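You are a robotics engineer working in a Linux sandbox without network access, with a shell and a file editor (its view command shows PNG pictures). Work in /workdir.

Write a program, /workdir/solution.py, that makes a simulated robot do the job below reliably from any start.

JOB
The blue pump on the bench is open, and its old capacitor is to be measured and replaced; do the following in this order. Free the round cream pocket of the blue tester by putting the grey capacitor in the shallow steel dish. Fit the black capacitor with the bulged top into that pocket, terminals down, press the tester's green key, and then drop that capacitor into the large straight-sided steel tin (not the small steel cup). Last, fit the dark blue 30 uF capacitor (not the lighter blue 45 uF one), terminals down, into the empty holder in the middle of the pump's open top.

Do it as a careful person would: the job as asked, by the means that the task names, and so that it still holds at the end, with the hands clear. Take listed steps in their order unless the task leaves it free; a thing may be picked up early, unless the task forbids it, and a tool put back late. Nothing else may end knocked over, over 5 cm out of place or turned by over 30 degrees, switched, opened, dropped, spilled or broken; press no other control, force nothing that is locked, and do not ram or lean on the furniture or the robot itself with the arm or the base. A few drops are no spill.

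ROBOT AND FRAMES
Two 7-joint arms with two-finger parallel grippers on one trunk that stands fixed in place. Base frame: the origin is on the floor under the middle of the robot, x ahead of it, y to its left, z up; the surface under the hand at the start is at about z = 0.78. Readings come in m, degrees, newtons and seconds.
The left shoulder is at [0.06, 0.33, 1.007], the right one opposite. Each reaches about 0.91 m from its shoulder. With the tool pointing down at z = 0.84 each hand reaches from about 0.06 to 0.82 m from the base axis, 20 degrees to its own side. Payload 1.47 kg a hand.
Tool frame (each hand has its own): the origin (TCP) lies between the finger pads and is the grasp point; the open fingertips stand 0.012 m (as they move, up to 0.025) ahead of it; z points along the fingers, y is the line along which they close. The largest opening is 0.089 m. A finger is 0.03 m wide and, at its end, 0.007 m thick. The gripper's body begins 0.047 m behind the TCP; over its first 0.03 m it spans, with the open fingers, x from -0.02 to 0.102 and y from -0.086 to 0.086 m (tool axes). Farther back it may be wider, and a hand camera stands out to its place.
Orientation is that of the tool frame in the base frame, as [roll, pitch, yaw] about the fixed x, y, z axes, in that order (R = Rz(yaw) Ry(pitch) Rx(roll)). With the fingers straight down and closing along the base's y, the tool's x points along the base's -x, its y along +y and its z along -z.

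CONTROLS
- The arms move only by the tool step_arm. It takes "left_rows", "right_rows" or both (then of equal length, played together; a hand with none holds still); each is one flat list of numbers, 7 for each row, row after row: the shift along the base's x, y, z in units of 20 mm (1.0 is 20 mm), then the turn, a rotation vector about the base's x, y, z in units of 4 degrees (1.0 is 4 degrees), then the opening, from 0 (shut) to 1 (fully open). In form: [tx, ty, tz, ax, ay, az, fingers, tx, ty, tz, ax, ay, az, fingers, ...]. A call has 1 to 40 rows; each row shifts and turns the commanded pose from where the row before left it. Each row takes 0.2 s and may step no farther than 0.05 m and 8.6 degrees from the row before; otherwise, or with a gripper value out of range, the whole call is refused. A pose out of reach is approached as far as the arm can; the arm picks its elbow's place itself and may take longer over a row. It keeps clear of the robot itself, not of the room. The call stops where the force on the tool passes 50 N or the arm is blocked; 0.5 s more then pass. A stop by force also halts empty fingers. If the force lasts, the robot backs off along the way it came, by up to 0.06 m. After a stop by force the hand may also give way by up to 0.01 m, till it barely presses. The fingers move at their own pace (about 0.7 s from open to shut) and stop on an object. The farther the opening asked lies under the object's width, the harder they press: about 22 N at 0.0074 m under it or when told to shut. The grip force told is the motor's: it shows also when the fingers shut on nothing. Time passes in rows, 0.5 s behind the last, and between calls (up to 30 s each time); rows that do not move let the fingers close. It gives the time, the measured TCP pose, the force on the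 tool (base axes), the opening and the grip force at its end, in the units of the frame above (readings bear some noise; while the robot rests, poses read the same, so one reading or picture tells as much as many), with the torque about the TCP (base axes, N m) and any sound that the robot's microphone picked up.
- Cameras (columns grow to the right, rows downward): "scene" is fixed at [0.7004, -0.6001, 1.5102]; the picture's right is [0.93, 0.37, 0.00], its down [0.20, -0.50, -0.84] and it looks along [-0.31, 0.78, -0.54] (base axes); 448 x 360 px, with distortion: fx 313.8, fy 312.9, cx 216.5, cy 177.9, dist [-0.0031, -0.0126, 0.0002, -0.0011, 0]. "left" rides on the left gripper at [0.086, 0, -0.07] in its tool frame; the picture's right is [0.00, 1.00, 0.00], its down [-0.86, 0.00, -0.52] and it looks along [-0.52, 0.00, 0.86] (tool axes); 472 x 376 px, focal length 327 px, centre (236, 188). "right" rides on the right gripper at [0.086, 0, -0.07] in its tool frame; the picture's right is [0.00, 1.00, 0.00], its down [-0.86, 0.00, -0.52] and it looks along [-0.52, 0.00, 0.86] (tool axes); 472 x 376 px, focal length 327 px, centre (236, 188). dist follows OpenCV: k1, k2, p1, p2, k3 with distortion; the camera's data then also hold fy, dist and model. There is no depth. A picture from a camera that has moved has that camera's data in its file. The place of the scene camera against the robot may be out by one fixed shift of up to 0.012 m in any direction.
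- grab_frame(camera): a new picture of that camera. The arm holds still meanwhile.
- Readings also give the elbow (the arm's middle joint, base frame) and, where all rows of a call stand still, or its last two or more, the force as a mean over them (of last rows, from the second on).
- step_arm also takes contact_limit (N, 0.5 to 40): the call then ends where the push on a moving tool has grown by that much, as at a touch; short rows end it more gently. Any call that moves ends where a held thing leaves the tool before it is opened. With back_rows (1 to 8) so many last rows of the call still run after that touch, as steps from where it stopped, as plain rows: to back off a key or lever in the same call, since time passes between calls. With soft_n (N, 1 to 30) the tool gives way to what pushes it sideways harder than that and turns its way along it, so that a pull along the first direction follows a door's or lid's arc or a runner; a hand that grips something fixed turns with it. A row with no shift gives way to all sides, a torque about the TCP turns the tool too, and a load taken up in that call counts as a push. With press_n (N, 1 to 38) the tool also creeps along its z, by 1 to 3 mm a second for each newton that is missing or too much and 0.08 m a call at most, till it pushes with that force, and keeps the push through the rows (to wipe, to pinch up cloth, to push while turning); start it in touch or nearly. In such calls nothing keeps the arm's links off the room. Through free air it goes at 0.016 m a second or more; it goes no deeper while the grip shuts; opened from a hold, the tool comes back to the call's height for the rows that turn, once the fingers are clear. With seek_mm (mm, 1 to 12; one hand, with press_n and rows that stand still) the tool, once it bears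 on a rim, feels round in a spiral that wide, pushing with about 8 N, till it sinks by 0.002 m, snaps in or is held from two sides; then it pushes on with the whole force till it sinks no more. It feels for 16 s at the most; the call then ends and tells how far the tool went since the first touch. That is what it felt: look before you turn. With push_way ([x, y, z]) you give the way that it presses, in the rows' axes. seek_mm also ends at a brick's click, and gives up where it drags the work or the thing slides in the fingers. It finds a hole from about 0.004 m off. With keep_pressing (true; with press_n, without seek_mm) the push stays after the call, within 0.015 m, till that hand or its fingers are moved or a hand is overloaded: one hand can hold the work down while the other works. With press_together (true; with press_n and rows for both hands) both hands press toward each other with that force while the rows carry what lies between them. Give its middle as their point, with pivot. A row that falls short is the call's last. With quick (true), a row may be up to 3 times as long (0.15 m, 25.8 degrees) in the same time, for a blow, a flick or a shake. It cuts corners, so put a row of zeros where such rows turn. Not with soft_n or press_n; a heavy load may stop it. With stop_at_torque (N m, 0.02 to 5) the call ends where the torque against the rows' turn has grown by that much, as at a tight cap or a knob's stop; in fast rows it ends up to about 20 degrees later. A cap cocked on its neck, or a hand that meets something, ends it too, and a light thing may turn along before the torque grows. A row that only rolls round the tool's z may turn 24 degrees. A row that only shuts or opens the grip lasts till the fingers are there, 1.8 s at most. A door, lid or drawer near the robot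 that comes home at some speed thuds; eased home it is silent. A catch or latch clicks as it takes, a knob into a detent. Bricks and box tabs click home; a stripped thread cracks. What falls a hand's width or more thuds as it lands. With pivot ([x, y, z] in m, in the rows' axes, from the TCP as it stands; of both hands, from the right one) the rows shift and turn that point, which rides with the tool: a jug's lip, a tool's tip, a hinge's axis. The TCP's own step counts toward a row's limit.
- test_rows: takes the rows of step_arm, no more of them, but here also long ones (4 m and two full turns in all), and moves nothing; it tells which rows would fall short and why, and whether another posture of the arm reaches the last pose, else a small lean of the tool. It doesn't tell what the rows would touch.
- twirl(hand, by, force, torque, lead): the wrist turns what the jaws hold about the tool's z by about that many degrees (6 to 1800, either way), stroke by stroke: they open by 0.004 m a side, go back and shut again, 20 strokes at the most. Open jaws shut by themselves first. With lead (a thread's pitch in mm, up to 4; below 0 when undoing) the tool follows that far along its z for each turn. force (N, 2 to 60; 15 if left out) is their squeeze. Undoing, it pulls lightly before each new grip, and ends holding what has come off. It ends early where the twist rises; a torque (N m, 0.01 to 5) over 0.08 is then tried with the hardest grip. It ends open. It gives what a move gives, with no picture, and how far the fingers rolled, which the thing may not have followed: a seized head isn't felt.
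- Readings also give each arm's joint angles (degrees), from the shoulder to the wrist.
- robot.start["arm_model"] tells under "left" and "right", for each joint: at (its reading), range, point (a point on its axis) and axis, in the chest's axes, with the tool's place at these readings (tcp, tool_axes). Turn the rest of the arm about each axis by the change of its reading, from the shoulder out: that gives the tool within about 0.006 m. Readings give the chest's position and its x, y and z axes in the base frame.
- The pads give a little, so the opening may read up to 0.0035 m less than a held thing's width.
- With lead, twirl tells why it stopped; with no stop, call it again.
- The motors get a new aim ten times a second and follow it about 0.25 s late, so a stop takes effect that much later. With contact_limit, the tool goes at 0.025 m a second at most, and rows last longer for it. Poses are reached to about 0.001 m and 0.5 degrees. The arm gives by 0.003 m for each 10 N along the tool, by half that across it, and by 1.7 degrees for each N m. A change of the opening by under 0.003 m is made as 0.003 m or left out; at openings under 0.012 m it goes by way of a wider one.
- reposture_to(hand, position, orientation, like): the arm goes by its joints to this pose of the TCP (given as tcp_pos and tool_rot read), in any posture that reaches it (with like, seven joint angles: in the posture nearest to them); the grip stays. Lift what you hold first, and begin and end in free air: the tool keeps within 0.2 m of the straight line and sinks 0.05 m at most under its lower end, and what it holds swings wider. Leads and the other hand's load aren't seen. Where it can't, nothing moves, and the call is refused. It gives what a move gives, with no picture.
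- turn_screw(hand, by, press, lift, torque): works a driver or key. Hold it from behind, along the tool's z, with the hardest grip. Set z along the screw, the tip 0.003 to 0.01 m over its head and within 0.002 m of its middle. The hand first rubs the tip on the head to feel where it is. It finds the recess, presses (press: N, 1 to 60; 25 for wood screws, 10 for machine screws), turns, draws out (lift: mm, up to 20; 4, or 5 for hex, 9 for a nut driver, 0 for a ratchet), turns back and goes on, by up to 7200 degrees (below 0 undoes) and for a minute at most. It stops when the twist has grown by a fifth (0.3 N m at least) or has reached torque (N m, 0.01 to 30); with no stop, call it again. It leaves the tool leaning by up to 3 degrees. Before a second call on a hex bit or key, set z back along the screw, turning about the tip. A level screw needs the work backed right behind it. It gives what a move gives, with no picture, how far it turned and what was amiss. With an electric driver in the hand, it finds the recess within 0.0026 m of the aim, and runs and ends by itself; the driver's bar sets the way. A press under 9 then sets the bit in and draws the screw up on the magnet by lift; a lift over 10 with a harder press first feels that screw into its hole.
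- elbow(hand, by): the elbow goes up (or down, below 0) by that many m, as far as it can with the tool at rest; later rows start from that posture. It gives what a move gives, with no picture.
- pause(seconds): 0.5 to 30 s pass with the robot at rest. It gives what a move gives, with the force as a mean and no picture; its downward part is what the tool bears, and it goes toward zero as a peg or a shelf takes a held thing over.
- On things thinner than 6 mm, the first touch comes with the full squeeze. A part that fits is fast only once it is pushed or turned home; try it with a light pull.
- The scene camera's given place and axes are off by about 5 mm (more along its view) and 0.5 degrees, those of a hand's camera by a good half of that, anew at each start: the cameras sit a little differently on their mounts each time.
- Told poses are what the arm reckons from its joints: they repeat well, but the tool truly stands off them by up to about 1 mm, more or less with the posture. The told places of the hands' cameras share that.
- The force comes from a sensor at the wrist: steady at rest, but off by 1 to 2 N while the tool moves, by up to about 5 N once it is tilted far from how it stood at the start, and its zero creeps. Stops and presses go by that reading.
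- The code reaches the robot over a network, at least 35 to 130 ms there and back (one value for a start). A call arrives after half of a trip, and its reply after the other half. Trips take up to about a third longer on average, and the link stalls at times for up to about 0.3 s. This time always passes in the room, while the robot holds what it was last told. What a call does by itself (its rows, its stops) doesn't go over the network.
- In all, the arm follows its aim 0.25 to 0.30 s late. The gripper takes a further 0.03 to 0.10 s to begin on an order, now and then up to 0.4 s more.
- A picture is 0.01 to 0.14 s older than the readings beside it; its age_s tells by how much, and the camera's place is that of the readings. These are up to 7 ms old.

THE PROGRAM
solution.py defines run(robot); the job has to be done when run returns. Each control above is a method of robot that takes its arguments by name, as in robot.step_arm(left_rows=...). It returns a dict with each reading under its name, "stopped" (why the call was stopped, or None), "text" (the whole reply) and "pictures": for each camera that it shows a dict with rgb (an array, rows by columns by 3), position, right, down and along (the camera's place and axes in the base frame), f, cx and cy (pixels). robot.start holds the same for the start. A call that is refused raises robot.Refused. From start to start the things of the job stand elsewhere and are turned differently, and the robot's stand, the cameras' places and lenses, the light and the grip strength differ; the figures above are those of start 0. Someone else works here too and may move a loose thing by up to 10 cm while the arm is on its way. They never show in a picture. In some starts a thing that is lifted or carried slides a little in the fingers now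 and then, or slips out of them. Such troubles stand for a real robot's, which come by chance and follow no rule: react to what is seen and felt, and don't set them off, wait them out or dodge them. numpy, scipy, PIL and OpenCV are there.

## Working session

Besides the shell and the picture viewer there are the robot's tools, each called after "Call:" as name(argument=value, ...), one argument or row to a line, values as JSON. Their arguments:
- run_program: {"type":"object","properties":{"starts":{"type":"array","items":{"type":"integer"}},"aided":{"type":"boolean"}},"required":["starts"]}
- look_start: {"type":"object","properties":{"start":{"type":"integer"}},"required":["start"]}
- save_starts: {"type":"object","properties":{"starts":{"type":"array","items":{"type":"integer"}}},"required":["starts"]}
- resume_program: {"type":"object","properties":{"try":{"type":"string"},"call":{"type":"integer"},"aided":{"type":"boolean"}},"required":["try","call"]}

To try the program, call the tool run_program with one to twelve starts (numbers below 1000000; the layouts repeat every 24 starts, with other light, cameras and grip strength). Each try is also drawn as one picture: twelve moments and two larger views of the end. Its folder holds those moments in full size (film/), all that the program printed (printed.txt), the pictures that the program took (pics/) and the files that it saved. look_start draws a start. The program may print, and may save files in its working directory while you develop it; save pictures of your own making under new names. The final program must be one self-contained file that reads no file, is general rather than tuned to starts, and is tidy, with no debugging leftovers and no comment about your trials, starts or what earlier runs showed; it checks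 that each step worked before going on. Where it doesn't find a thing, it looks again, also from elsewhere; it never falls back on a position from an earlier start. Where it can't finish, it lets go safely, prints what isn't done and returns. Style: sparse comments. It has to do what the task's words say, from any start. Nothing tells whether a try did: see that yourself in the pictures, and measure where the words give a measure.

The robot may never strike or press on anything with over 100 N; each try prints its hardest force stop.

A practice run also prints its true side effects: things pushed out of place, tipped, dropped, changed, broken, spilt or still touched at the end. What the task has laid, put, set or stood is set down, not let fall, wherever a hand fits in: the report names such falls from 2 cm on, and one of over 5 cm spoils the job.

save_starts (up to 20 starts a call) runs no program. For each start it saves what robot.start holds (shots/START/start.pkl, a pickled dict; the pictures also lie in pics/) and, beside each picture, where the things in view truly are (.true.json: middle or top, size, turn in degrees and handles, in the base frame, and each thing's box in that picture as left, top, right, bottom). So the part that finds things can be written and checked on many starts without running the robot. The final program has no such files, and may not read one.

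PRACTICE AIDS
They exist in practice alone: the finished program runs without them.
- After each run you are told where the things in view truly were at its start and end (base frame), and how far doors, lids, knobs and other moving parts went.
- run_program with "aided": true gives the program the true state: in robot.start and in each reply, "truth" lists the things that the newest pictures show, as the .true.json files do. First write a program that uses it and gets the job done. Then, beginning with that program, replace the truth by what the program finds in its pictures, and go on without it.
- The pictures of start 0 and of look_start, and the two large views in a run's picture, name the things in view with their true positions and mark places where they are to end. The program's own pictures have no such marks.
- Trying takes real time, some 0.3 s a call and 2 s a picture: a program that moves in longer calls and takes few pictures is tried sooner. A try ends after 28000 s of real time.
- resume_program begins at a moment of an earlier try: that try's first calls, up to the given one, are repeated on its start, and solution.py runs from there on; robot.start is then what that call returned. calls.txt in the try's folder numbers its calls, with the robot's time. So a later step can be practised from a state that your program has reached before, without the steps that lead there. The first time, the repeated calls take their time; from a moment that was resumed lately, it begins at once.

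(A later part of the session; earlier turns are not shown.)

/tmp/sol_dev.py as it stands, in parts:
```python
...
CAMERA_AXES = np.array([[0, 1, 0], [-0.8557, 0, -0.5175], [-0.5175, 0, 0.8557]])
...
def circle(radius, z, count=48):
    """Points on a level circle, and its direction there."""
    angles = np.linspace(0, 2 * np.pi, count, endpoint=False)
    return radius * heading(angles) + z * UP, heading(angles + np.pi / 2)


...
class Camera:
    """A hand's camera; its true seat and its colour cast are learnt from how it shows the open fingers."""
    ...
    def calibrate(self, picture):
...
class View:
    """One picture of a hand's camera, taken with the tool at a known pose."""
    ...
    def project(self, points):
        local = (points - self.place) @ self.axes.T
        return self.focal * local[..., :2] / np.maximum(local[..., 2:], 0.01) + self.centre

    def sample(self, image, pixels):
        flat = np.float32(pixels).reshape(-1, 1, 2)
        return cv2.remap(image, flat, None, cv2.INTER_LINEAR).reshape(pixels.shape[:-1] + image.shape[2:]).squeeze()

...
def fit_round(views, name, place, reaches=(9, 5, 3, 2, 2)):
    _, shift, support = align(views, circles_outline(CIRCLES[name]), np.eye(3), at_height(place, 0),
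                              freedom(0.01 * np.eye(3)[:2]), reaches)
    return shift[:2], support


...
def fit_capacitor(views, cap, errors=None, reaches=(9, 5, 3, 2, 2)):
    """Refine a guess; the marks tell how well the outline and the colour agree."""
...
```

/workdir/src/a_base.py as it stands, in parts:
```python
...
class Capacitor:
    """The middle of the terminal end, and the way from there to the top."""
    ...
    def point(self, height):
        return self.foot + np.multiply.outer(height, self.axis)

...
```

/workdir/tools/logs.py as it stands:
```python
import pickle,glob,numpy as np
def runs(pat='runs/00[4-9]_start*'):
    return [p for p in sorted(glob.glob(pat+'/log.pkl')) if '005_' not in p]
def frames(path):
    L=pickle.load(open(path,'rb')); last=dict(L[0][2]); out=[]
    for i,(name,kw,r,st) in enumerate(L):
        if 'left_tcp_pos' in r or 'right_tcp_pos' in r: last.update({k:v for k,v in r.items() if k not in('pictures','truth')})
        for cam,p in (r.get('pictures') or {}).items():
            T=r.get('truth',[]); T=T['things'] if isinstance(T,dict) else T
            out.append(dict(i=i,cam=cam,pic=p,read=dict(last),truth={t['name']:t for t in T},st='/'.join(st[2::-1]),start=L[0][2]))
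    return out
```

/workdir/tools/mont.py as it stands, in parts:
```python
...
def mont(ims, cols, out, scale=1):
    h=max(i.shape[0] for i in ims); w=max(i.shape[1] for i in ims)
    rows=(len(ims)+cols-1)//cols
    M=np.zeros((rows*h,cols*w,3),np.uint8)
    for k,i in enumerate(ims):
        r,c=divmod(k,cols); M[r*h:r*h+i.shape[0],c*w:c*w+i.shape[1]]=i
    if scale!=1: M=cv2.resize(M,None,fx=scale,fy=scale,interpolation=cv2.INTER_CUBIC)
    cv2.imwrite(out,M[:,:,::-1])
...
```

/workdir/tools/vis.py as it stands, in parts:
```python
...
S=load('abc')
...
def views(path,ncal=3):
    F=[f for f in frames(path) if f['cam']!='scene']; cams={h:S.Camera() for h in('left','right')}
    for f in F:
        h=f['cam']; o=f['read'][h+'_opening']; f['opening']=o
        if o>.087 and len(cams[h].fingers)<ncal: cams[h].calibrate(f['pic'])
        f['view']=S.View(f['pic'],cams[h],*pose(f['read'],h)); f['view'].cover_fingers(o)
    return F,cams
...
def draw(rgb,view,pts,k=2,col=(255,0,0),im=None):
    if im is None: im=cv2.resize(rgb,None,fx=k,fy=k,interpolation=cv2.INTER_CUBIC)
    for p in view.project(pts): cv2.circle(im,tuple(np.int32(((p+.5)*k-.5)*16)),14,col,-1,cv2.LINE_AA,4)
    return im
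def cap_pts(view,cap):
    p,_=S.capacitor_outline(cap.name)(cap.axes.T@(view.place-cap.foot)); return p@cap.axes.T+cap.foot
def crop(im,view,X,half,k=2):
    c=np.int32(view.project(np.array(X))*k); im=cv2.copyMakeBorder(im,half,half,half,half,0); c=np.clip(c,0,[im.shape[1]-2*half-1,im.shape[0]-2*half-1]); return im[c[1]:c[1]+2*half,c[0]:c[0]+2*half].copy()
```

```bash
cd /workdir && cut -c1-170 runs/010_start24/trace.txt | sed -n '1,60p;100,150p'; echo; grep -n -B12 -A14 blocked runs/010_start28/trace.txt | cut -c1-170
```

```text
1 4.8 travel/swing/order r [0.3674, -0.3418, 1.2749] [170.3, -3.2, 65.1] F [0.3, -0.1, -0.4] o 0.0887 0.1  
2 6.9 travel/swing/order r [0.2268, -0.5293, 1.3] [-179.8, -19.9, -50.1] F [0.4, 0.1, -0.5] o 0.0887 0.0  
3 9.2 travel/swing/order l [0.4621, 0.2407, 1.2796] [-164.8, -3.9, -89.2] F [0.5, -0.2, -0.3] o 0.0887 0.1  
4 11.5 travel/swing/order l [0.5628, 0.3624, 1.2897] [179.8, -30.9, 3.6] F [0.6, 0.0, -0.1] o 0.0887 0.1  
5 grab_frame tour/look_at/look left #5
6 15.3 travel/swing/order l [0.4161, 0.1327, 1.1852] [-179.9, -31.1, -29.0] F [0.5, -0.2, -0.1] o 0.0887 0.1  
7 grab_frame tour/look_at/look left #7
8 17.2 travel/swing/order l [0.2232, 0.1427, 1.1855] [-179.9, -31.0, -48.9] F [0.4, 0.1, 0.3] o 0.0887 0.0  
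9 grab_frame tour/look_at/look left #9
10 20.6 travel/swing/order l [0.5116, 0.2909, 1.1848] [179.9, -31.1, -5.0] F [0.6, 0.1, -0.3] o 0.0887 0.0  
11 grab_frame tour/look_at/look left #11
12 23.7 travel/swing/order l [0.52, -0.0334, 1.1849] [-180.0, -31.0, -38.5] F [0.4, 0.0, 0.0] o 0.0887 0.0  
13 grab_frame tour/look_at/look left #13
14 27.1 travel/swing/order l [0.3124, 0.293, 1.1856] [180.0, -30.8, -8.3] F [0.2, -0.2, -0.3] o 0.0887 0.1  
15 grab_frame tour/look_at/look left #15
16 31.1 travel/swing/order l [0.5061, 0.1962, 1.214] [-179.3, -20.5, -19.6] F [0.5, 0.1, -0.4] o 0.0887 0.1  
17 32.9 travel/swing/order l [0.6733, 0.0495, 1.0382] [-180.0, -9.8, -29.9] F [0.6, 0.1, -0.7] o 0.0887 0.1  
18 grab_frame pick/look_at/look left #18
19 34.6 travel/swing/order l [0.651, 0.0659, 0.9495] [179.9, -10.0, -29.9] F [0.5, -0.1, -0.2] o 0.0887 0.0  
20 grab_frame transfer/pick/look left #20
21 35.7 pick/move/order l [0.651, 0.0656, 0.929] [179.9, -9.9, -29.9] F [0.7, -0.2, 0.1] o 0.066 0.1  
22 38.7 pick/move/order l [0.6509, 0.0659, 0.8688] [179.9, -9.9, -29.9] F [0.6, 0.0, -0.3] o 0.066 0.0  
23 grab_frame transfer/pick/look left #23
24 40.4 lift_clear/move/order l [0.6505, 0.0659, 0.9288] [179.9, -9.9, -29.9] F [0.4, -0.3, -0.6] o 0.066 0.1  
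25 41.8 travel/swing/order l [0.6169, 0.0807, 1.1159] [-180.0, -30.8, -24.1] F [0.4, 0.5, -0.1] o 0.066 0.0  
26 43.0 grip/move/order l [0.6176, 0.0805, 1.1156] [180.0, -31.0, -24.0] F [0.6, 0.1, -0.3] o 0.0887 0.0  
27 grab_frame tour/look_at/look left #27
28 50.9 travel/swing/order l [0.6165, 0.0814, 0.9897] [179.9, -31.0, -24.0] F [0.3, 0.0, -0.2] o 0.0887 0.0  
29 grab_frame find_capacitor/look_at/look left #29
30 54.3 travel/swing/order l [0.6729, 0.0554, 0.9816] [180.0, -5.9, -24.0] F [0.4, -0.1, 0.0] o 0.0887 0.0  
31 grab_frame find_capacitor/look_at/look left #31
32 57.3 travel/swing/order l [0.613, 0.0656, 1.0361] [179.9, -31.1, 0.0] F [0.5, -0.1, 0.3] o 0.0887 0.1  
33 grab_frame pick/look_at/look left #33
34 59.5 travel/swing/order l [0.6496, 0.0661, 0.9495] [180.0, -31.0, 0.0] F [0.7, 0.0, 0.1] o 0.0887 0.0  
35 grab_frame transfer/pick/look left #35
36 60.6 pick/move/order l [0.6494, 0.0667, 0.9286] [180.0, -31.0, -0.1] F [-0.1, 0.0, 0.1] o 0.066 0.1  
37 63.6 pick/move/order l [0.6494, 0.0666, 0.8683] [180.0, -31.0, 0.0] F [-0.3, 0.0, -0.3] o 0.066 0.0  
38 grab_frame transfer/pick/look left #38
39 65.5 grip/move/order l [0.6492, 0.0664, 0.8686] [180.0, -31.0, -0.1] F [0.3, 0.0, -0.3] o 0.04 27.6  
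40 grab_frame transfer/pick/look left #40
41 67.1 pick/move/order l [0.649, 0.0667, 0.9095] [-180.0, -30.9, -0.1] F [0.4, -0.1, -1.5] o 0.04 28.0  
42 68.8 lift_clear/move/order l [0.6485, 0.0665, 0.9789] [-180.0, -30.9, -0.1] F [0.8, 0.0, -1.3] o 0.04 27.7  
43 71.3 travel/swing/order l [0.3618, -0.0895, 0.9734] [-180.0, -31.3, -54.3] F [1.0, 0.0, -1.1] o 0.04 27.9  
44 grab_frame transfer/put/look left #44
45 73.6 lower/move/order l [0.3936, -0.1215, 0.974] [180.0, -31.2, -54.3] F [0.8, -0.1, -1.1] o 0.04 27.8  
46 77.1 lower/move/order l [0.3937, -0.1217, 0.9019] [180.0, -31.2, -54.3] F [0.4, -0.2, -1.4] o 0.04 27.9  
47 grab_frame transfer/put/look left #47
48 78.3 lower/move/order l [0.3927, -0.1218, 0.8949] [180.0, -31.2, -54.3] F [0.5, 0.2, -1.1] o 0.04 27.4  
49 80.7 put/move/order l [0.3931, -0.1221, 0.8618] [179.9, -31.3, -54.3] F [0.3, -0.2, 0.1] o 0.04 27.9 CONTACT 
50 81.9 grip/move/order l [0.3931, -0.122, 0.8618] [179.9, -31.3, -54.3] F [0.7, 0.0, -0.1] o 0.066 0.1  
51 84.8 put/move/order l [0.3934, -0.1223, 0.9827] [179.9, -31.3, -54.3] F [0.7, -0.2, -0.2] o 0.066 0.0  
52 grab_frame <lambda>/transfer/look left #52
53 88.8 travel/swing/order l [0.4839, 0.0871, 1.0151] [-179.9, -9.9, -75.1] F [0.4, -0.1, -0.3] o 0.066 0.0  
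54 90.2 grip/move/order l [0.4839, 0.0867, 1.0153] [-179.8, -9.8, -75.1] F [0.4, -0.2, -0.3] o 0.0887 0.0  
55 grab_frame pick/look_at/look left #55
56 91.6 travel/swing/order l [0.4777, 0.1137, 0.9445] [-179.9, -9.9, -75.1] F [0.4, 0.1, -0.4] o 0.0887 0.0  
57 grab_frame transfer/pick/look left #57
58 92.7 pick/move/order l [0.4765, 0.1123, 0.906] [-179.9, -9.9, -75.1] F [0.6, -0.4, -0.1] o 0.066 0.0  
59 95.9 pick/move/order l [0.477, 0.1124, 0.8452] [-179.9, -9.9, -75.1] F [0.4, 0.0, -0.7] o 0.066 0.1  
60 grab_frame transfer/pick/look left #60
100 154.2 pick/move/order r [0.6488, 0.0631, 0.8689] [180.0, -20.0, 30.0] F [-0.1, 0.7, 0.1] o 0.066 0.1  
101 grab_frame transfer/pick/look right #101
102 155.8 grip/move/order r [0.6487, 0.0629, 0.8684] [-179.9, -20.0, 30.0] F [-0.2, 0.6, -0.3] o 0.04 27.3  
103 grab_frame transfer/pick/look right #103
104 157.6 pick/move/order r [0.6483, 0.063, 0.9086] [-179.9, -20.0, 30.0] F [0.0, 0.3, -1.4] o 0.04 27.6  
105 159.4 lift_clear/move/order r [0.6482, 0.0628, 0.9781] [-179.9, -19.9, 30.0] F [0.1, 0.5, -1.4] o 0.04 27.6  
106 160.8 travel/swing/order r [0.4705, 0.1903, 1.0699] [179.9, -20.4, 51.5] F [0.3, 0.0, -1.5] o 0.04 27.7  
107 162.6 travel/swing/order r [0.2667, 0.2993, 0.9724] [179.7, -20.6, 103.8] F [0.4, 0.3, -1.7] o 0.04 27.5  
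108 grab_frame transfer/put/look right #108
109 164.0 lower/move/order r [0.2561, 0.3458, 0.9727] [179.7, -20.6, 103.7] F [0.0, 0.6, -1.5] o 0.04 28.3  
110 165.6 lower/move/order r [0.2562, 0.3456, 0.9492] [179.7, -20.6, 103.7] F [0.1, 0.5, -1.4] o 0.04 27.2  
111 grab_frame transfer/put/look right #111
112 166.8 lower/move/order r [0.257, 0.3454, 0.9422] [179.8, -20.6, 103.7] F [0.1, 0.4, -1.4] o 0.04 28.0  
113 169.6 put/move/order r [0.2566, 0.3452, 0.8882] [179.8, -20.6, 103.7] F [0.3, 0.5, -1.9] o 0.04 28.3  
114 170.8 grip/move/order r [0.2568, 0.3456, 0.8883] [179.7, -20.6, 103.7] F [0.2, 0.6, -0.6] o 0.0665 0.4  
115 172.4 put/move/order r [0.2569, 0.3458, 0.9817] [179.7, -20.6, 103.7] F [0.5, 0.6, -0.8] o 0.0665 0.0  
116 grab_frame <lambda>/transfer/look right #116
117 175.1 travel/swing/order r [0.5635, -0.2115, 1.2107] [178.4, -19.1, 29.7] F [-0.2, 0.6, -0.5] o 0.0665 0.1  
118 177.3 travel/swing/order r [0.2266, -0.5284, 1.2999] [-179.7, -20.0, -50.2] F [-0.1, 0.3, -0.8] o 0.0665 0.0  
119 179.4 travel/swing/order l [0.2212, 0.3412, 1.1154] [-179.9, -31.2, 4.2] F [0.8, 0.2, 0.0] o 0.0 22.4  
120 181.0 grip/move/order l [0.2212, 0.3413, 1.1156] [180.0, -31.2, 4.2] F [0.8, 0.2, -0.1] o 0.0887 0.0  
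121 grab_frame tour/look_at/look left #121
122 192.9 travel/swing/order l [0.1635, 0.3992, 1.0447] [179.9, -20.0, 33.7] F [0.5, -0.1, -0.4] o 0.0887 0.1  
123 grab_frame find_capacitor/look_at/look left #123
124 195.9 travel/swing/order l [0.1809, 0.3555, 1.2197] [179.9, -20.0, 12.2] F [0.4, -0.1, -0.4] o 0.0887 0.1  
125 grab_frame find_capacitor/look_at/look left #125
126 204.7 travel/swing/order l [0.2279, 0.5297, 1.3003] [180.0, -19.7, 50.0] F [0.4, -0.7, -0.2] o 0.0887 0.2  
127 206.1 travel/swing/order l [0.0854, 0.5477, 1.2304] [179.7, -15.1, 83.3] F [0.6, -0.1, -0.6] o 0.0887 0.2  
128 208.3 travel/swing/order l [0.0393, 0.422, 1.1081] [180.0, -10.3, 102.4] F [0.5, -0.1, -0.3] o 0.0887 0.1  
129 grab_frame tour/look_at/look left #129
130 219.4 travel/swing/order l [0.085, 0.5481, 1.2298] [-180.0, -15.1, 83.4] F [0.5, -0.2, -0.4] o 0.0887 0.0  
131 221.7 travel/swing/order l [0.2267, 0.5288, 1.2998] [-179.9, -20.0, 50.1] F [0.3, -0.1, -0.5] o 0.0887 0.0  
132 224.5 travel/swing/order r [0.5755, -0.2266, 1.2075] [179.8, -19.9, 11.0] F [0.3, 0.3, -0.1] o 0.0665 0.0  
133 227.3 travel/swing/order r [0.2799, 0.3493, 0.9715] [180.0, -20.0, 72.1] F [0.0, 0.6, -0.4] o 0.0665 0.1  
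134 229.4 grip/move/order r [0.2792, 0.3507, 0.9703] [180.0, -20.0, 72.1] F [0.0, 0.3, -0.2] o 0.0885 0.0  
135 grab_frame find_capacitor/look_at/look right #135
136 233.0 travel/swing/order r [0.4725, 0.2048, 1.0001] [-179.7, -40.9, 52.3] F [-0.1, 0.6, -0.5] o 0.0885 0.0  
137 235.6 travel/swing/order r [0.2509, 0.2786, 0.9232] [-179.9, -61.9, 72.7] F [-0.1, 0.2, -0.5] o 0.0885 0.1  
138 grab_frame find_capacitor/look_at/look right #138
139 242.0 travel/swing/order r [0.6303, -0.2158, 1.1403] [-180.0, -40.8, 11.3] F [-0.7, 0.4, -0.5] o 0.0885 0.1  
140 244.9 travel/swing/order r [0.2268, -0.5288, 1.2997] [-179.8, -20.2, -50.0] F [-0.1, -0.1, -0.2] o 0.0885 0.1  
141 247.0 travel/swing/order l [0.4186, 0.3676, 1.3198] [-179.9, -28.2, 5.8] F [0.5, 0.2, -1.2] o 0.0887 0.0  
142 249.2 travel/swing/order l [0.4862, 0.2644, 1.1665] [-178.6, -9.6, 56.6] F [0.4, -0.1, 0.0] o 0.0887 0.2  
143 251.4 travel/swing/order l [0.47, 0.1472, 1.0162] [-179.9, -31.1, 105.0] F [0.2, -0.6, -0.4] o 0.0887 0.0  
144 grab_frame pick/look_at/look left #144
145 253.8 travel/swing/order l [0.4631, 0.1819, 0.9454] [-179.8, -31.1, 104.9] F [0.5, -0.2, -0.7] o 0.0887 0.0  
146 grab_frame transfer/pick/look left #146
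147 254.9 pick/move/order l [0.4631, 0.1817, 0.9183] [-179.9, -31.1, 105.0] F [0.0, -0.3, -1.0] o 0.066 0.0  
148 257.9 pick/move/order l [0.463, 0.1816, 0.8581] [-180.0, -31.0, 105.0] F [0.0, -0.9, -0.6] o 0.066 0.1  
149 grab_frame transfer/pick/look left #149
150 259.7 grip/move/order l [0.4629, 0.1815, 0.8582] [-180.0, -31.0, 105.0] F [-0.1, -0.8, -0.6] o 0.0395 27.7  

59-59 84.5 press_key/move/order r [0.8454, -0.1309, 0.8699] [-179.7, -40.2, 13.9] F [-0.2, 0.6, 3.0] o 0.0 19.9  
60-60 85.4 press_key/move/order r [0.8455, -0.1309, 0.8698] [-179.8, -40.2, 13.9] F [-2.9, -1.0, 6.1] o 0.0 20.0  
61-61 86.4 press_key/move/order r [0.8454, -0.1309, 0.8697] [-179.7, -40.6, 13.9] F [-1.4, -0.3, 8.1] o 0.0 19.7  
62-62 87.4 press_key/move/order r [0.8452, -0.1309, 0.8696] [-179.8, -40.9, 13.9] F [-0.7, -0.5, 10.2] o 0.0 19.7  
63-63 88.3 press_key/move/order r [0.8451, -0.1309, 0.8696] [-179.8, -41.0, 13.9] F [-2.5, -1.0, 12.8] o 0.0 19.8  
64-64 89.3 press_key/move/order r [0.845, -0.1309, 0.8693] [-179.7, -41.2, 13.9] F [-2.7, -0.2, 14.3] o 0.0 19.7  
65-65 90.3 press_key/move/order r [0.8448, -0.1308, 0.8687] [-179.7, -41.5, 13.9] F [-2.0, -0.5, 16.3] o 0.0 20.2  
66-66 91.2 press_key/move/order r [0.8446, -0.1309, 0.8683] [-179.7, -41.9, 13.9] F [-0.3, 0.4, 18.4] o 0.0 20.3  
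67-67 92.2 press_key/move/order r [0.8448, -0.1308, 0.8681] [-179.8, -41.9, 13.9] F [-3.2, -1.3, 20.6] o 0.0 20.2  
68-68 93.2 press_key/move/order r [0.8446, -0.1309, 0.8677] [-179.8, -42.3, 13.9] F [-0.8, -0.3, 22.5] o 0.0 20.2  
69-69 94.1 press_key/move/order r [0.8443, -0.1306, 0.8673] [-179.8, -42.3, 13.9] F [-2.5, -0.7, 24.5] o 0.0 19.4  
70-70 95.1 press_key/move/order r [0.8441, -0.1306, 0.8669] [-179.8, -42.6, 13.9] F [-2.3, -1.1, 26.6] o 0.0 20.3  {'heard': 'click'}
71:71 96.5 press_key/move/order r [0.8448, -0.1311, 0.8698] [-179.7, -43.2, 13.9] F [-2.9, -0.8, 5.3] o 0.0 20.2 stopped in row 2 (right hand): the arm was blocked (hand 
72-72 98.6 lift_clear/move/order r [0.8447, -0.1312, 0.9253] [-179.8, -43.0, 13.9] F [-0.1, -0.4, 0.1] o 0.0 19.3  {'stops so far': 1}
73-73 99.7 travel/swing/order r [0.7964, -0.1432, 0.9499] [180.0, -40.0, 14.0] F [-0.1, -0.2, -0.3] o 0.0 19.5  {'stops so far': 1}
74-74 101.2 grip/move/order r [0.7969, -0.1432, 0.9508] [180.0, -40.0, 14.0] F [-0.1, -0.2, -0.2] o 0.0884 0.1  {'stops so far': 1}
75-75 grab_frame press_key/look_at/look right #75
76-76 103.0 grip/move/order r [0.7969, -0.1432, 0.9507] [180.0, -40.0, 14.0] F [-0.2, -0.1, -0.2] o 0.0 19.1  {'stops so far': 1}
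77-77 104.2 travel/swing/order r [0.8449, -0.131, 0.9296] [180.0, -39.9, 14.0] F [0.0, -0.5, 0.2] o 0.0 19.1  {'stops so far': 1}
78-78 105.3 press_key/move/order r [0.846, -0.131, 0.8802] [180.0, -40.1, 14.0] F [-0.2, -0.3, -0.1] o 0.0 18.3  {'stops so far': 1}
79-79 106.7 press_key/move/order r [0.8459, -0.1315, 0.8704] [-180.0, -40.0, 14.0] F [0.1, -0.4, 0.2] o 0.0 20.1 CONTACT {'stops so far': 1}
80-80 107.7 press_key/move/order r [0.846, -0.1315, 0.8703] [-180.0, -40.1, 14.0] F [-1.2, -0.7, 3.4] o 0.0 20.1  {'stops so far': 1}
81-81 108.6 press_key/move/order r [0.8459, -0.1315, 0.8702] [-180.0, -40.5, 14.0] F [0.9, 0.3, 5.4] o 0.0 20.0  {'stops so far': 1}
82-82 109.6 press_key/move/order r [0.8461, -0.1314, 0.8701] [-180.0, -40.4, 14.0] F [-4.3, -1.5, 9.0] o 0.0 20.5  {'stops so far': 1}
83-83 110.5 press_key/move/order r [0.8459, -0.1315, 0.87] [180.0, -40.9, 14.0] F [-0.5, -0.5, 10.1] o 0.0 19.8  {'stops so far': 1}
84-84 111.5 press_key/move/order r [0.8457, -0.1312, 0.8695] [180.0, -41.0, 14.0] F [-2.3, -1.1, 12.8] o 0.0 19.7  {'stops so far': 1}
85-85 112.5 press_key/move/order r [0.8456, -0.1313, 0.8692] [180.0, -41.4, 14.0] F [-0.2, -0.4, 14.0] o 0.0 19.7  {'stops so far': 1}
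```

```bash
cd /workdir && cat tools/mont.py; cat > tools/showf.py <<'E'
import sys; sys.path.insert(0,'tools')
from logs import *; from mont import mont; import cv2
path=sys.argv[1]; ids=list(map(int,sys.argv[3:]))
F={ (f['i'],f['cam']):f for f in frames(path+'/log.pkl')}
ims=[]
for i in ids:
    for (j,c),f in F.items():
        if j==i and c!='scene':
            im=np.ascontiguousarray(f['pic']['rgb']).copy(); cv2.putText(im,str(i),(5,20),0,.7,(255,0,0),2); ims.append(im)
while len(ims)%3: ims.append(0*ims[0])
cv2.imwrite(sys.argv[2],np.vstack([np.hstack(ims[i:i+3]) for i in range(0,len(ims),3)])[...,::-1])
E
python tools/showf.py runs/010_start24 v/a1.png 0 5 20 23 116 121 123 135 138
```

```text
import sys, pickle, numpy as np, cv2
def mont(ims, cols, out, scale=1):
    h=max(i.shape[0] for i in ims); w=max(i.shape[1] for i in ims)
    rows=(len(ims)+cols-1)//cols
    M=np.zeros((rows*h,cols*w,3),np.uint8)
    for k,i in enumerate(ims):
        r,c=divmod(k,cols); M[r*h:r*h+i.shape[0],c*w:c*w+i.shape[1]]=i
    if scale!=1: M=cv2.resize(M,None,fx=scale,fy=scale,interpolation=cv2.INTER_CUBIC)
    cv2.imwrite(out,M[:,:,::-1])
if __name__=='__main__':
    ims=[]
    for s in sys.argv[2:]:
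        st=pickle.load(open(f'shots/{s}/start.pkl','rb'))
        for c in ['scene','right','left']:
            i=st['pictures'][c]['rgb'].copy(); cv2.putText(i,f'{s} {c}',(5,15),0,0.5,(255,255,0),1); ims.append(i)
    mont(ims,3,sys.argv[1])
```

View /workdir/v/a1.png

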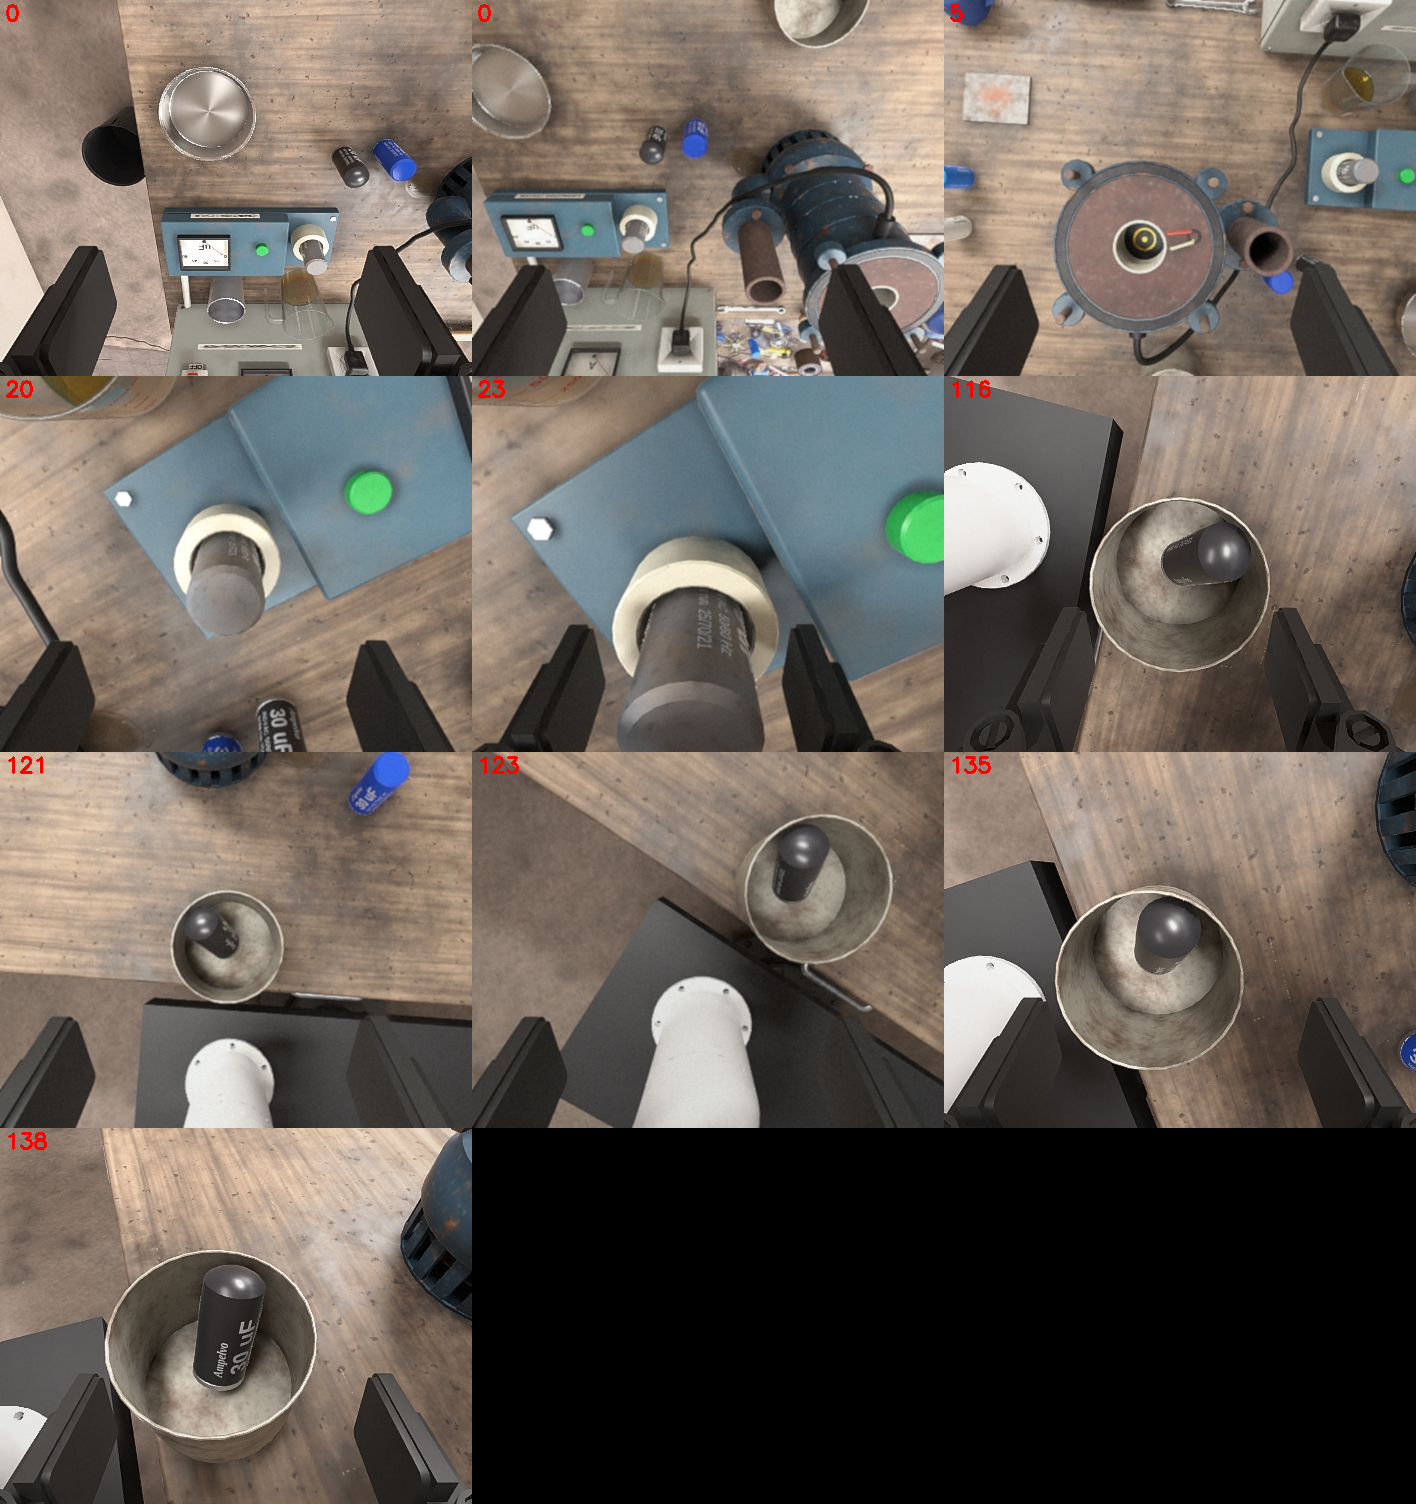

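```bash
cd /workdir && grep -n "press_n" -r src_aided | head; grep -h "press_key" runs/00[1-7]*/trace.txt 2>/dev/null | head -20 | cut -c1-170; sed -n 85,95p runs/010_start28/trace.txt | cut -c1-170; python - <<'E'
import sys; sys.path.insert(0,'tools')
from vis import *
F,c=views('runs/010_start24/log.pkl')
for f in F:
    if f['i'] in (18,20,23,35,38):
        v=f['view']; cap=S.Capacitor('grey',np.array([.65,.065,.801]),S.UP)
        c2,s,col=S.fit_capacitor([v],cap); print(f['i'],(c2.foot-cap.foot)*1000,s,col)
        pts=np.vstack([S.circle(0.013, z, 12)[0] for z in (0.035, 0.05, 0.065, 0.075)])+cap.foot
        L=v.sample(v.log,v.project(pts))-v.camera.cast
        print('  r-g',np.percentile(L[:,0]-L[:,1],[10,50,90]),'b-g',np.percentile(L[:,2]-L[:,1],[10,50,90]))
E
```

```text
65 grab_frame press_key/look_at/look right #65
66 85.2 work/press_key/grip r [0.6368, -0.2322, 0.9626] [179.9, -19.8, 9.8] F [-0.2, 0.3, 0.8] o 0.0 19.5  
68 87.6 work/press_key/move r [0.6553, -0.2289, 0.8791] [179.9, -19.8, 9.8] F [0.3, 0.1, 0.4] o 0.0 19.7  
69 89.0 work/press_key/move r [0.6554, -0.2292, 0.8707] [179.9, -19.8, 9.8] F [0.0, -0.1, 0.6] o 0.0 19.6 CONTACT 
70 89.8 work/press_key/move r [0.6556, -0.2291, 0.8706] [179.8, -19.9, 9.8] F [-1.9, -0.4, 4.8] o 0.0 18.5  
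71 90.6 work/press_key/move r [0.6555, -0.2291, 0.8705] [179.9, -20.1, 9.8] F [-1.8, 0.3, 8.2] o 0.0 18.9  
72 91.4 work/press_key/move r [0.6554, -0.2291, 0.8703] [179.8, -20.3, 9.8] F [-1.8, -0.4, 11.3] o 0.0 19.1  
73 92.5 work/press_key/move r [0.6555, -0.2289, 0.8701] [-180.0, -20.7, 9.7] F [-1.9, -0.4, 13.8] o 0.0 18.8  
74 93.3 work/press_key/move r [0.6553, -0.2291, 0.8692] [180.0, -20.9, 9.7] F [-3.0, -0.1, 16.5] o 0.0 18.9  
75 94.1 work/press_key/move r [0.6553, -0.2291, 0.8687] [180.0, -21.1, 9.7] F [-2.9, -0.4, 19.1] o 0.0 18.7  
76 94.9 work/press_key/move r [0.6551, -0.2292, 0.8681] [180.0, -21.3, 9.7] F [-1.6, 0.2, 21.9] o 0.0 18.7  
77 95.8 work/press_key/move r [0.655, -0.2292, 0.8676] [-180.0, -21.5, 9.7] F [-1.1, 0.1, 24.5] o 0.0 18.8  {'heard': 'click'}
78 96.6 work/press_key/move r [0.6548, -0.2291, 0.867] [180.0, -21.7, 9.7] F [-1.5, -0.7, 27.9] o 0.0 18.7  
79 grab_frame work/press_key/look right #79
80 98.3 work/press_key/move r [0.6548, -0.2293, 0.9294] [-179.9, -20.0, 9.7] F [-0.5, 0.1, 0.3] o 0.0 20.0  
81 grab_frame work/press_key/look right #81
61 79.4 press_key/look_at/grip r [0.4099, -0.6898, 0.9631] [179.8, -19.9, -45.7] F [-0.4, 0.4, -0.7] o 0.0888 0.0  
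62 grab_frame press_key/look_at/look right #62
63 81.1 work/press_key/grip r [0.4099, -0.6898, 0.963] [179.8, -19.9, -45.7] F [-0.5, 0.2, -0.4] o 0.0 22.4  
65 83.3 work/press_key/move r [0.4233, -0.7037, 0.8797] [179.8, -19.9, -45.7] F [-0.3, -0.1, -0.5] o 0.0 21.9  
85 112.5 press_key/move/order r [0.8456, -0.1313, 0.8692] [180.0, -41.4, 14.0] F [-0.2, -0.4, 14.0] o 0.0 19.7  {'stops so far': 1}
86 113.4 press_key/move/order r [0.8456, -0.1312, 0.8689] [180.0, -41.5, 14.0] F [-1.7, -0.6, 16.2] o 0.0 20.0  {'stops so far': 1}
87 114.4 press_key/move/order r [0.8454, -0.1316, 0.8682] [-180.0, -41.6, 14.0] F [-3.9, -1.2, 19.2] o 0.0 20.2  {'stops so far': 1}
88 115.4 press_key/move/order r [0.8452, -0.1317, 0.868] [-179.9, -42.0, 14.0] F [-1.4, -0.3, 20.3] o 0.0 19.9  {'stops so far': 1}
89 116.3 press_key/move/order r [0.8453, -0.1315, 0.8675] [180.0, -42.2, 14.0] F [-0.6, -0.7, 22.6] o 0.0 20.0  {'stops so far': 1}
90 117.3 press_key/move/order r [0.8452, -0.1315, 0.8672] [180.0, -42.3, 14.0] F [-2.2, -1.1, 24.6] o 0.0 19.8  {'stops so far': 1}
91 118.4 press_key/move/order r [0.8452, -0.1315, 0.8668] [-180.0, -42.5, 14.0] F [-4.2, -1.5, 27.3] o 0.0 20.2  {'heard': 'click', 'stops so far': 1}
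92 120.1 press_key/move/order r [0.8453, -0.1319, 0.9294] [-180.0, -40.0, 14.0] F [0.0, -0.6, -0.2] o 0.0 18.7  {'stops so far': 1}
93 124.0 travel/swing/order r [0.7669, -0.058, 1.017] [179.7, -48.1, 14.9] F [0.3, -0.5, 0.3] o 0.0 18.8  {'stops so far': 1}
94 125.6 grip/move/order r [0.767, -0.0577, 1.0175] [179.8, -48.2, 15.0] F [0.1, -0.2, -0.1] o 0.0884 0.1  {'stops so far': 1}
95 grab_frame pick/look_at/look right #95
18 [3.33 3.6  1.08] 0.5459312680763279 0.6725027
  r-g [-0.03 -0.01  0.02] b-g [-0.03  0.03  0.04]
20 [2.63 2.57 2.88] 0.49784199332822165 0.43600538
  r-g [-0.01  0.    0.02] b-g [-0.04  0.01  0.03]
23 [3.77 0.68 2.12] 0.41053881167335843 0.08843994
  r-g [-0.02  0.02  0.04] b-g [-0.04 -0.01  0.02]
35 [1.6  4.13 1.81] 0.456843005488275 0.74646026
  r-g [-0.03 -0.01  0.02] b-g [-0.    0.03  0.05]
38 [-1.06  1.4   0.06] 0.23302478420839165 0.6204852
  r-g [-0.04 -0.01  0.02] b-g [-0.02  0.03  0.05]
```

```bash
cd /workdir && python - <<'E'
import sys; sys.path.insert(0,'tools')
from vis import *
F,c=views('runs/010_start24/log.pkl',4)
print({h:(c[h].place-S.CAMERA_PLACE)*1000 for h in c})
ims=[]
for f in F:
    if f['i'] in (18,20,23,33,35,38):
        v=f['view']; cap=S.Capacitor('grey',np.array([.65,.065,.801]),S.UP)
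        c2,s,col=S.fit_capacitor([v],cap); print(f['i'],(c2.foot-cap.foot)*1000,(c2.point(.07)-cap.point(.07))*1000,s,col, S.fit_round([v],'pocket',cap.foot))
        im=draw(f['pic']['rgb'],v,cap_pts(v,cap),col=(0,255,0)); im=draw(None,v,cap_pts(v,c2),im=im)
        ims.append(crop(im,v,cap.point(.06),230))
mont(ims,3,'v/a2.png')
E
```

```text
{'left': array([2.62, 5.31, 5.22]), 'right': array([ 2.07,  0.17, -2.79])}
18 [ 0.86  1.95 -0.04] [ 0.45  1.64 -0.04] 0.5561582772488743 0.6595896 (array([0.65, 0.07]), np.float64(0.62602401221553))
20 [ 0.71  0.85 -0.2 ] [ 0.24  0.88 -0.2 ] 0.5208765417113327 0.43325248 (array([0.65, 0.07]), np.float64(0.5626505175012092))
23 [ 2.09 -0.3  -0.64] [ 0.46  0.36 -0.67] 0.47631979441598743 0.08179086 (array([0.65, 0.07]), np.float64(0.4721056782807363))
33 [0.27 0.86 1.1 ] [-0.2   1.28  1.09] 0.6785005282616258 0.8553629 (array([0.65, 0.07]), np.float64(0.7378186416517155))
35 [ 0.87  1.74 -0.51] [ 0.01  1.18 -0.52] 0.6399980437644643 0.73970056 (array([0.65, 0.07]), np.float64(0.6025456771941026))
38 [-0.    1.57 -0.3 ] [-0.03  0.97 -0.3 ] 0.6163067720229233 0.6714833 (array([0.65, 0.07]), np.float64(0.46642880277213294))
```

View /workdir/v/a2.png

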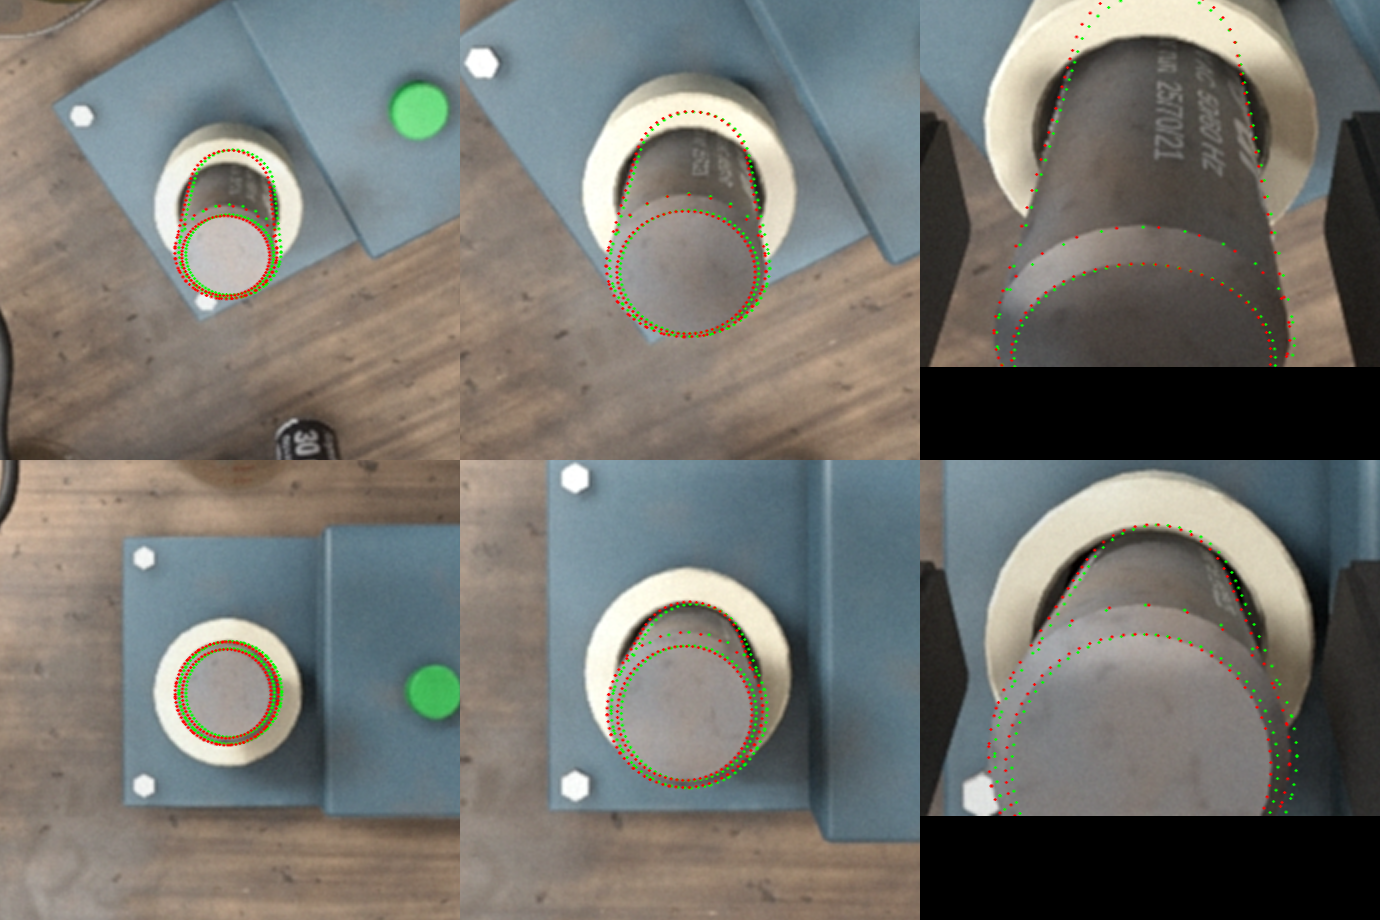

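```bash
cd /workdir && cat > tools/t_cal.py <<'E'
import sys; sys.path.insert(0,'tools')
from vis import *
for path in runs(sys.argv[1]):
  F=[f for f in frames(path) if f['cam']!='scene']
  for h in ('left','right'):
    c=S.Camera(); out=[]
    for f in [f for f in F if f['cam']==h and f['read'][h+'_opening']>.087][:7]:
        c.calibrate(f['pic'])
        p=np.array([0,0,0.]); v=S.View(f['pic'],c,p,np.eye(3))
        out.append(np.r_[(c.place-S.CAMERA_PLACE)*1000, np.degrees(Ro.from_matrix(S.CAMERA_AXES.T@c.axes).as_rotvec())])
    out=np.array(out)
    if len(out)>1: print(path[5:-8],h[0],len(out),'last',out[-1],'dev',np.abs(out-out[-1])[:,:3].max(1).round(1))
E
python tools/t_cal.py 'runs/01[0-9]_start*'; python tools/t_cal.py 'runs/00[679]_start*'
```

```text
010_start24 l 7 last [ 2.63  5.32  5.21  0.13 -0.04 -0.08] dev [6.4 4.2 4.1 0.  0.  0.  0. ]
010_start24 r 5 last [ 2.06  0.11 -2.88  0.04  0.01  0.  ] dev [0.2 0.1 0.1 0.1 0. ]
010_start26 l 7 last [ 2.38 -0.63 -3.98 -0.02 -0.    0.02] dev [0.1 0.1 0.  0.  0.1 0.  0. ]
010_start27 l 7 last [ 3.15 -2.53 -3.9   0.12  0.04 -0.13] dev [0.2 0.2 0.1 0.  0.1 0.1 0. ]
010_start28 l 4 last [-0.54 -1.54  4.17 -0.05 -0.04  0.07] dev [0. 0. 0. 0.]
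010_start28 r 7 last [-2.11  3.64  2.19 -0.03  0.01  0.01] dev [0.2 0.2 0.2 0.1 0.1 0.1 0. ]
006_start1 l 6 last [ 2.34  2.57 -3.21 -0.   -0.   -0.02] dev [0.2 0.  0.1 0.  0.  0. ]
006_start1 r 7 last [-1.72 -0.88 -1.51 -0.02 -0.02  0.01] dev [0.1 0.1 0.  0.1 0.  0.1 0. ]
006_start16 l 2 last [ 1.68  2.66 -4.65  0.11  0.01 -0.17] dev [0.1 0. ]
006_start16 r 7 last [ 2.83 -0.61 -4.82  0.15 -0.   -0.16] dev [0.1 0.1 0.1 0.1 0.1 0.1 0. ]
006_start2 l 7 last [-1.1   0.22 -2.15  0.13  0.01 -0.13] dev [0.1 0.1 0.1 0.1 0.  0.  0. ]
006_start2 r 2 last [-2.59 -2.69  5.2  -0.05  0.    0.08] dev [0.1 0. ]
006_start21 l 2 last [ 3.38  4.26 -1.38  0.17 -0.01 -0.13] dev [0. 0.]
006_start21 r 7 last [ 3.77 -0.43 -6.36 -0.02 -0.    0.04] dev [0.  0.1 0.1 0.  0.  0.  0. ]
006_start3 l 7 last [ 3.08 -0.82 -0.32  0.18 -0.01 -0.14] dev [0.  0.1 0.1 0.1 0.  0.1 0. ]
006_start3 r 2 last [-0.87  0.33  0.82 -0.1  -0.    0.08] dev [0.1 0. ]
006_start5 l 4 last [-0.09 -0.42 -2.01  0.13  0.03 -0.16] dev [0.1 0.  0.1 0. ]
006_start5 r 7 last [ 0.33  1.07 -1.63 -0.02  0.01 -0.01] dev [0.3 0.3 0.2 0.2 0.1 0.1 0. ]
007_start10 l 4 last [ 0.47  4.53 -0.92 -0.04 -0.02  0.1 ] dev [0.1 0.1 0.  0. ]
007_start10 r 7 last [ 0.5   1.61  3.35 -0.03 -0.03 -0.01] dev [0.2 0.1 0.1 0.1 0.1 0.1 0. ]
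007_start11 l 2 last [ 2.28 -2.06  0.17 -0.04  0.    0.01] dev [0.1 0. ]
007_start11 r 7 last [-1.88 -0.42  2.55  0.05 -0.01 -0.1 ] dev [0.1 0.2 0.1 0.1 0.1 0.  0. ]
007_start12 l 4 last [ 5.78 -2.65 -6.96 -0.05  0.    0.09] dev [0.  0.1 0.  0. ]
007_start12 r 7 last [ 2.75  0.1  -2.74 -0.   -0.02  0.05] dev [0.1 0.1 0.1 0.1 0.2 0.  0. ]
007_start13 l 2 last [-3.27 -1.94  6.13 -0.03 -0.03 -0.01] dev [0. 0.]
007_start13 r 7 last [-1.14  3.67  1.67 -0.14  0.01  0.2 ] dev [0.1 0.2 0.1 0.1 0.1 0.1 0. ]
007_start6 l 4 last [ 0.34  2.   -0.47 -0.08 -0.03  0.11] dev [1.7 0.  0.  0. ]
007_start6 r 7 last [ 3.12 -0.4  -3.84  0.   -0.02  0.04] dev [0.2 0.1 0.1 0.1 0.1 0.  0. ]
007_start7 l 7 last [-2.93  1.85  3.75 -0.07 -0.01  0.07] dev [0.3 0.1 0.1 0.1 0.  0.1 0. ]
007_start7 r 2 last [ 1.49 -0.9   0.03 -0.02 -0.02  0.  ] dev [0. 0.]
007_start8 l 7 last [-2.06  0.28 -1.25  0.07 -0.01 -0.05] dev [0.1 0.2 0.2 0.2 0.1 0.1 0. ]
007_start8 r 2 last [ 3.55 -0.96 -1.47 -0.09 -0.01  0.1 ] dev [0.1 0. ]
007_start9 l 2 last [-5.86  1.98  2.89 -0.08 -0.01  0.14] dev [0. 0.]
007_start9 r 7 last [-2.06  3.02 -0.96 -0.05  0.03  0.09] dev [0.2 0.1 0.1 0.1 0.1 0.  0. ]
009_start25 l 5 last [ 1.45 -0.11  0.55 -0.17 -0.    0.18] dev [0.1 0.1 0.1 0.1 0. ]
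009_start25 r 6 last [-0.46 -0.71 -1.37 -0.1  -0.02  0.06] dev [0.1 0.1 0.1 0.1 0.1 0. ]
```

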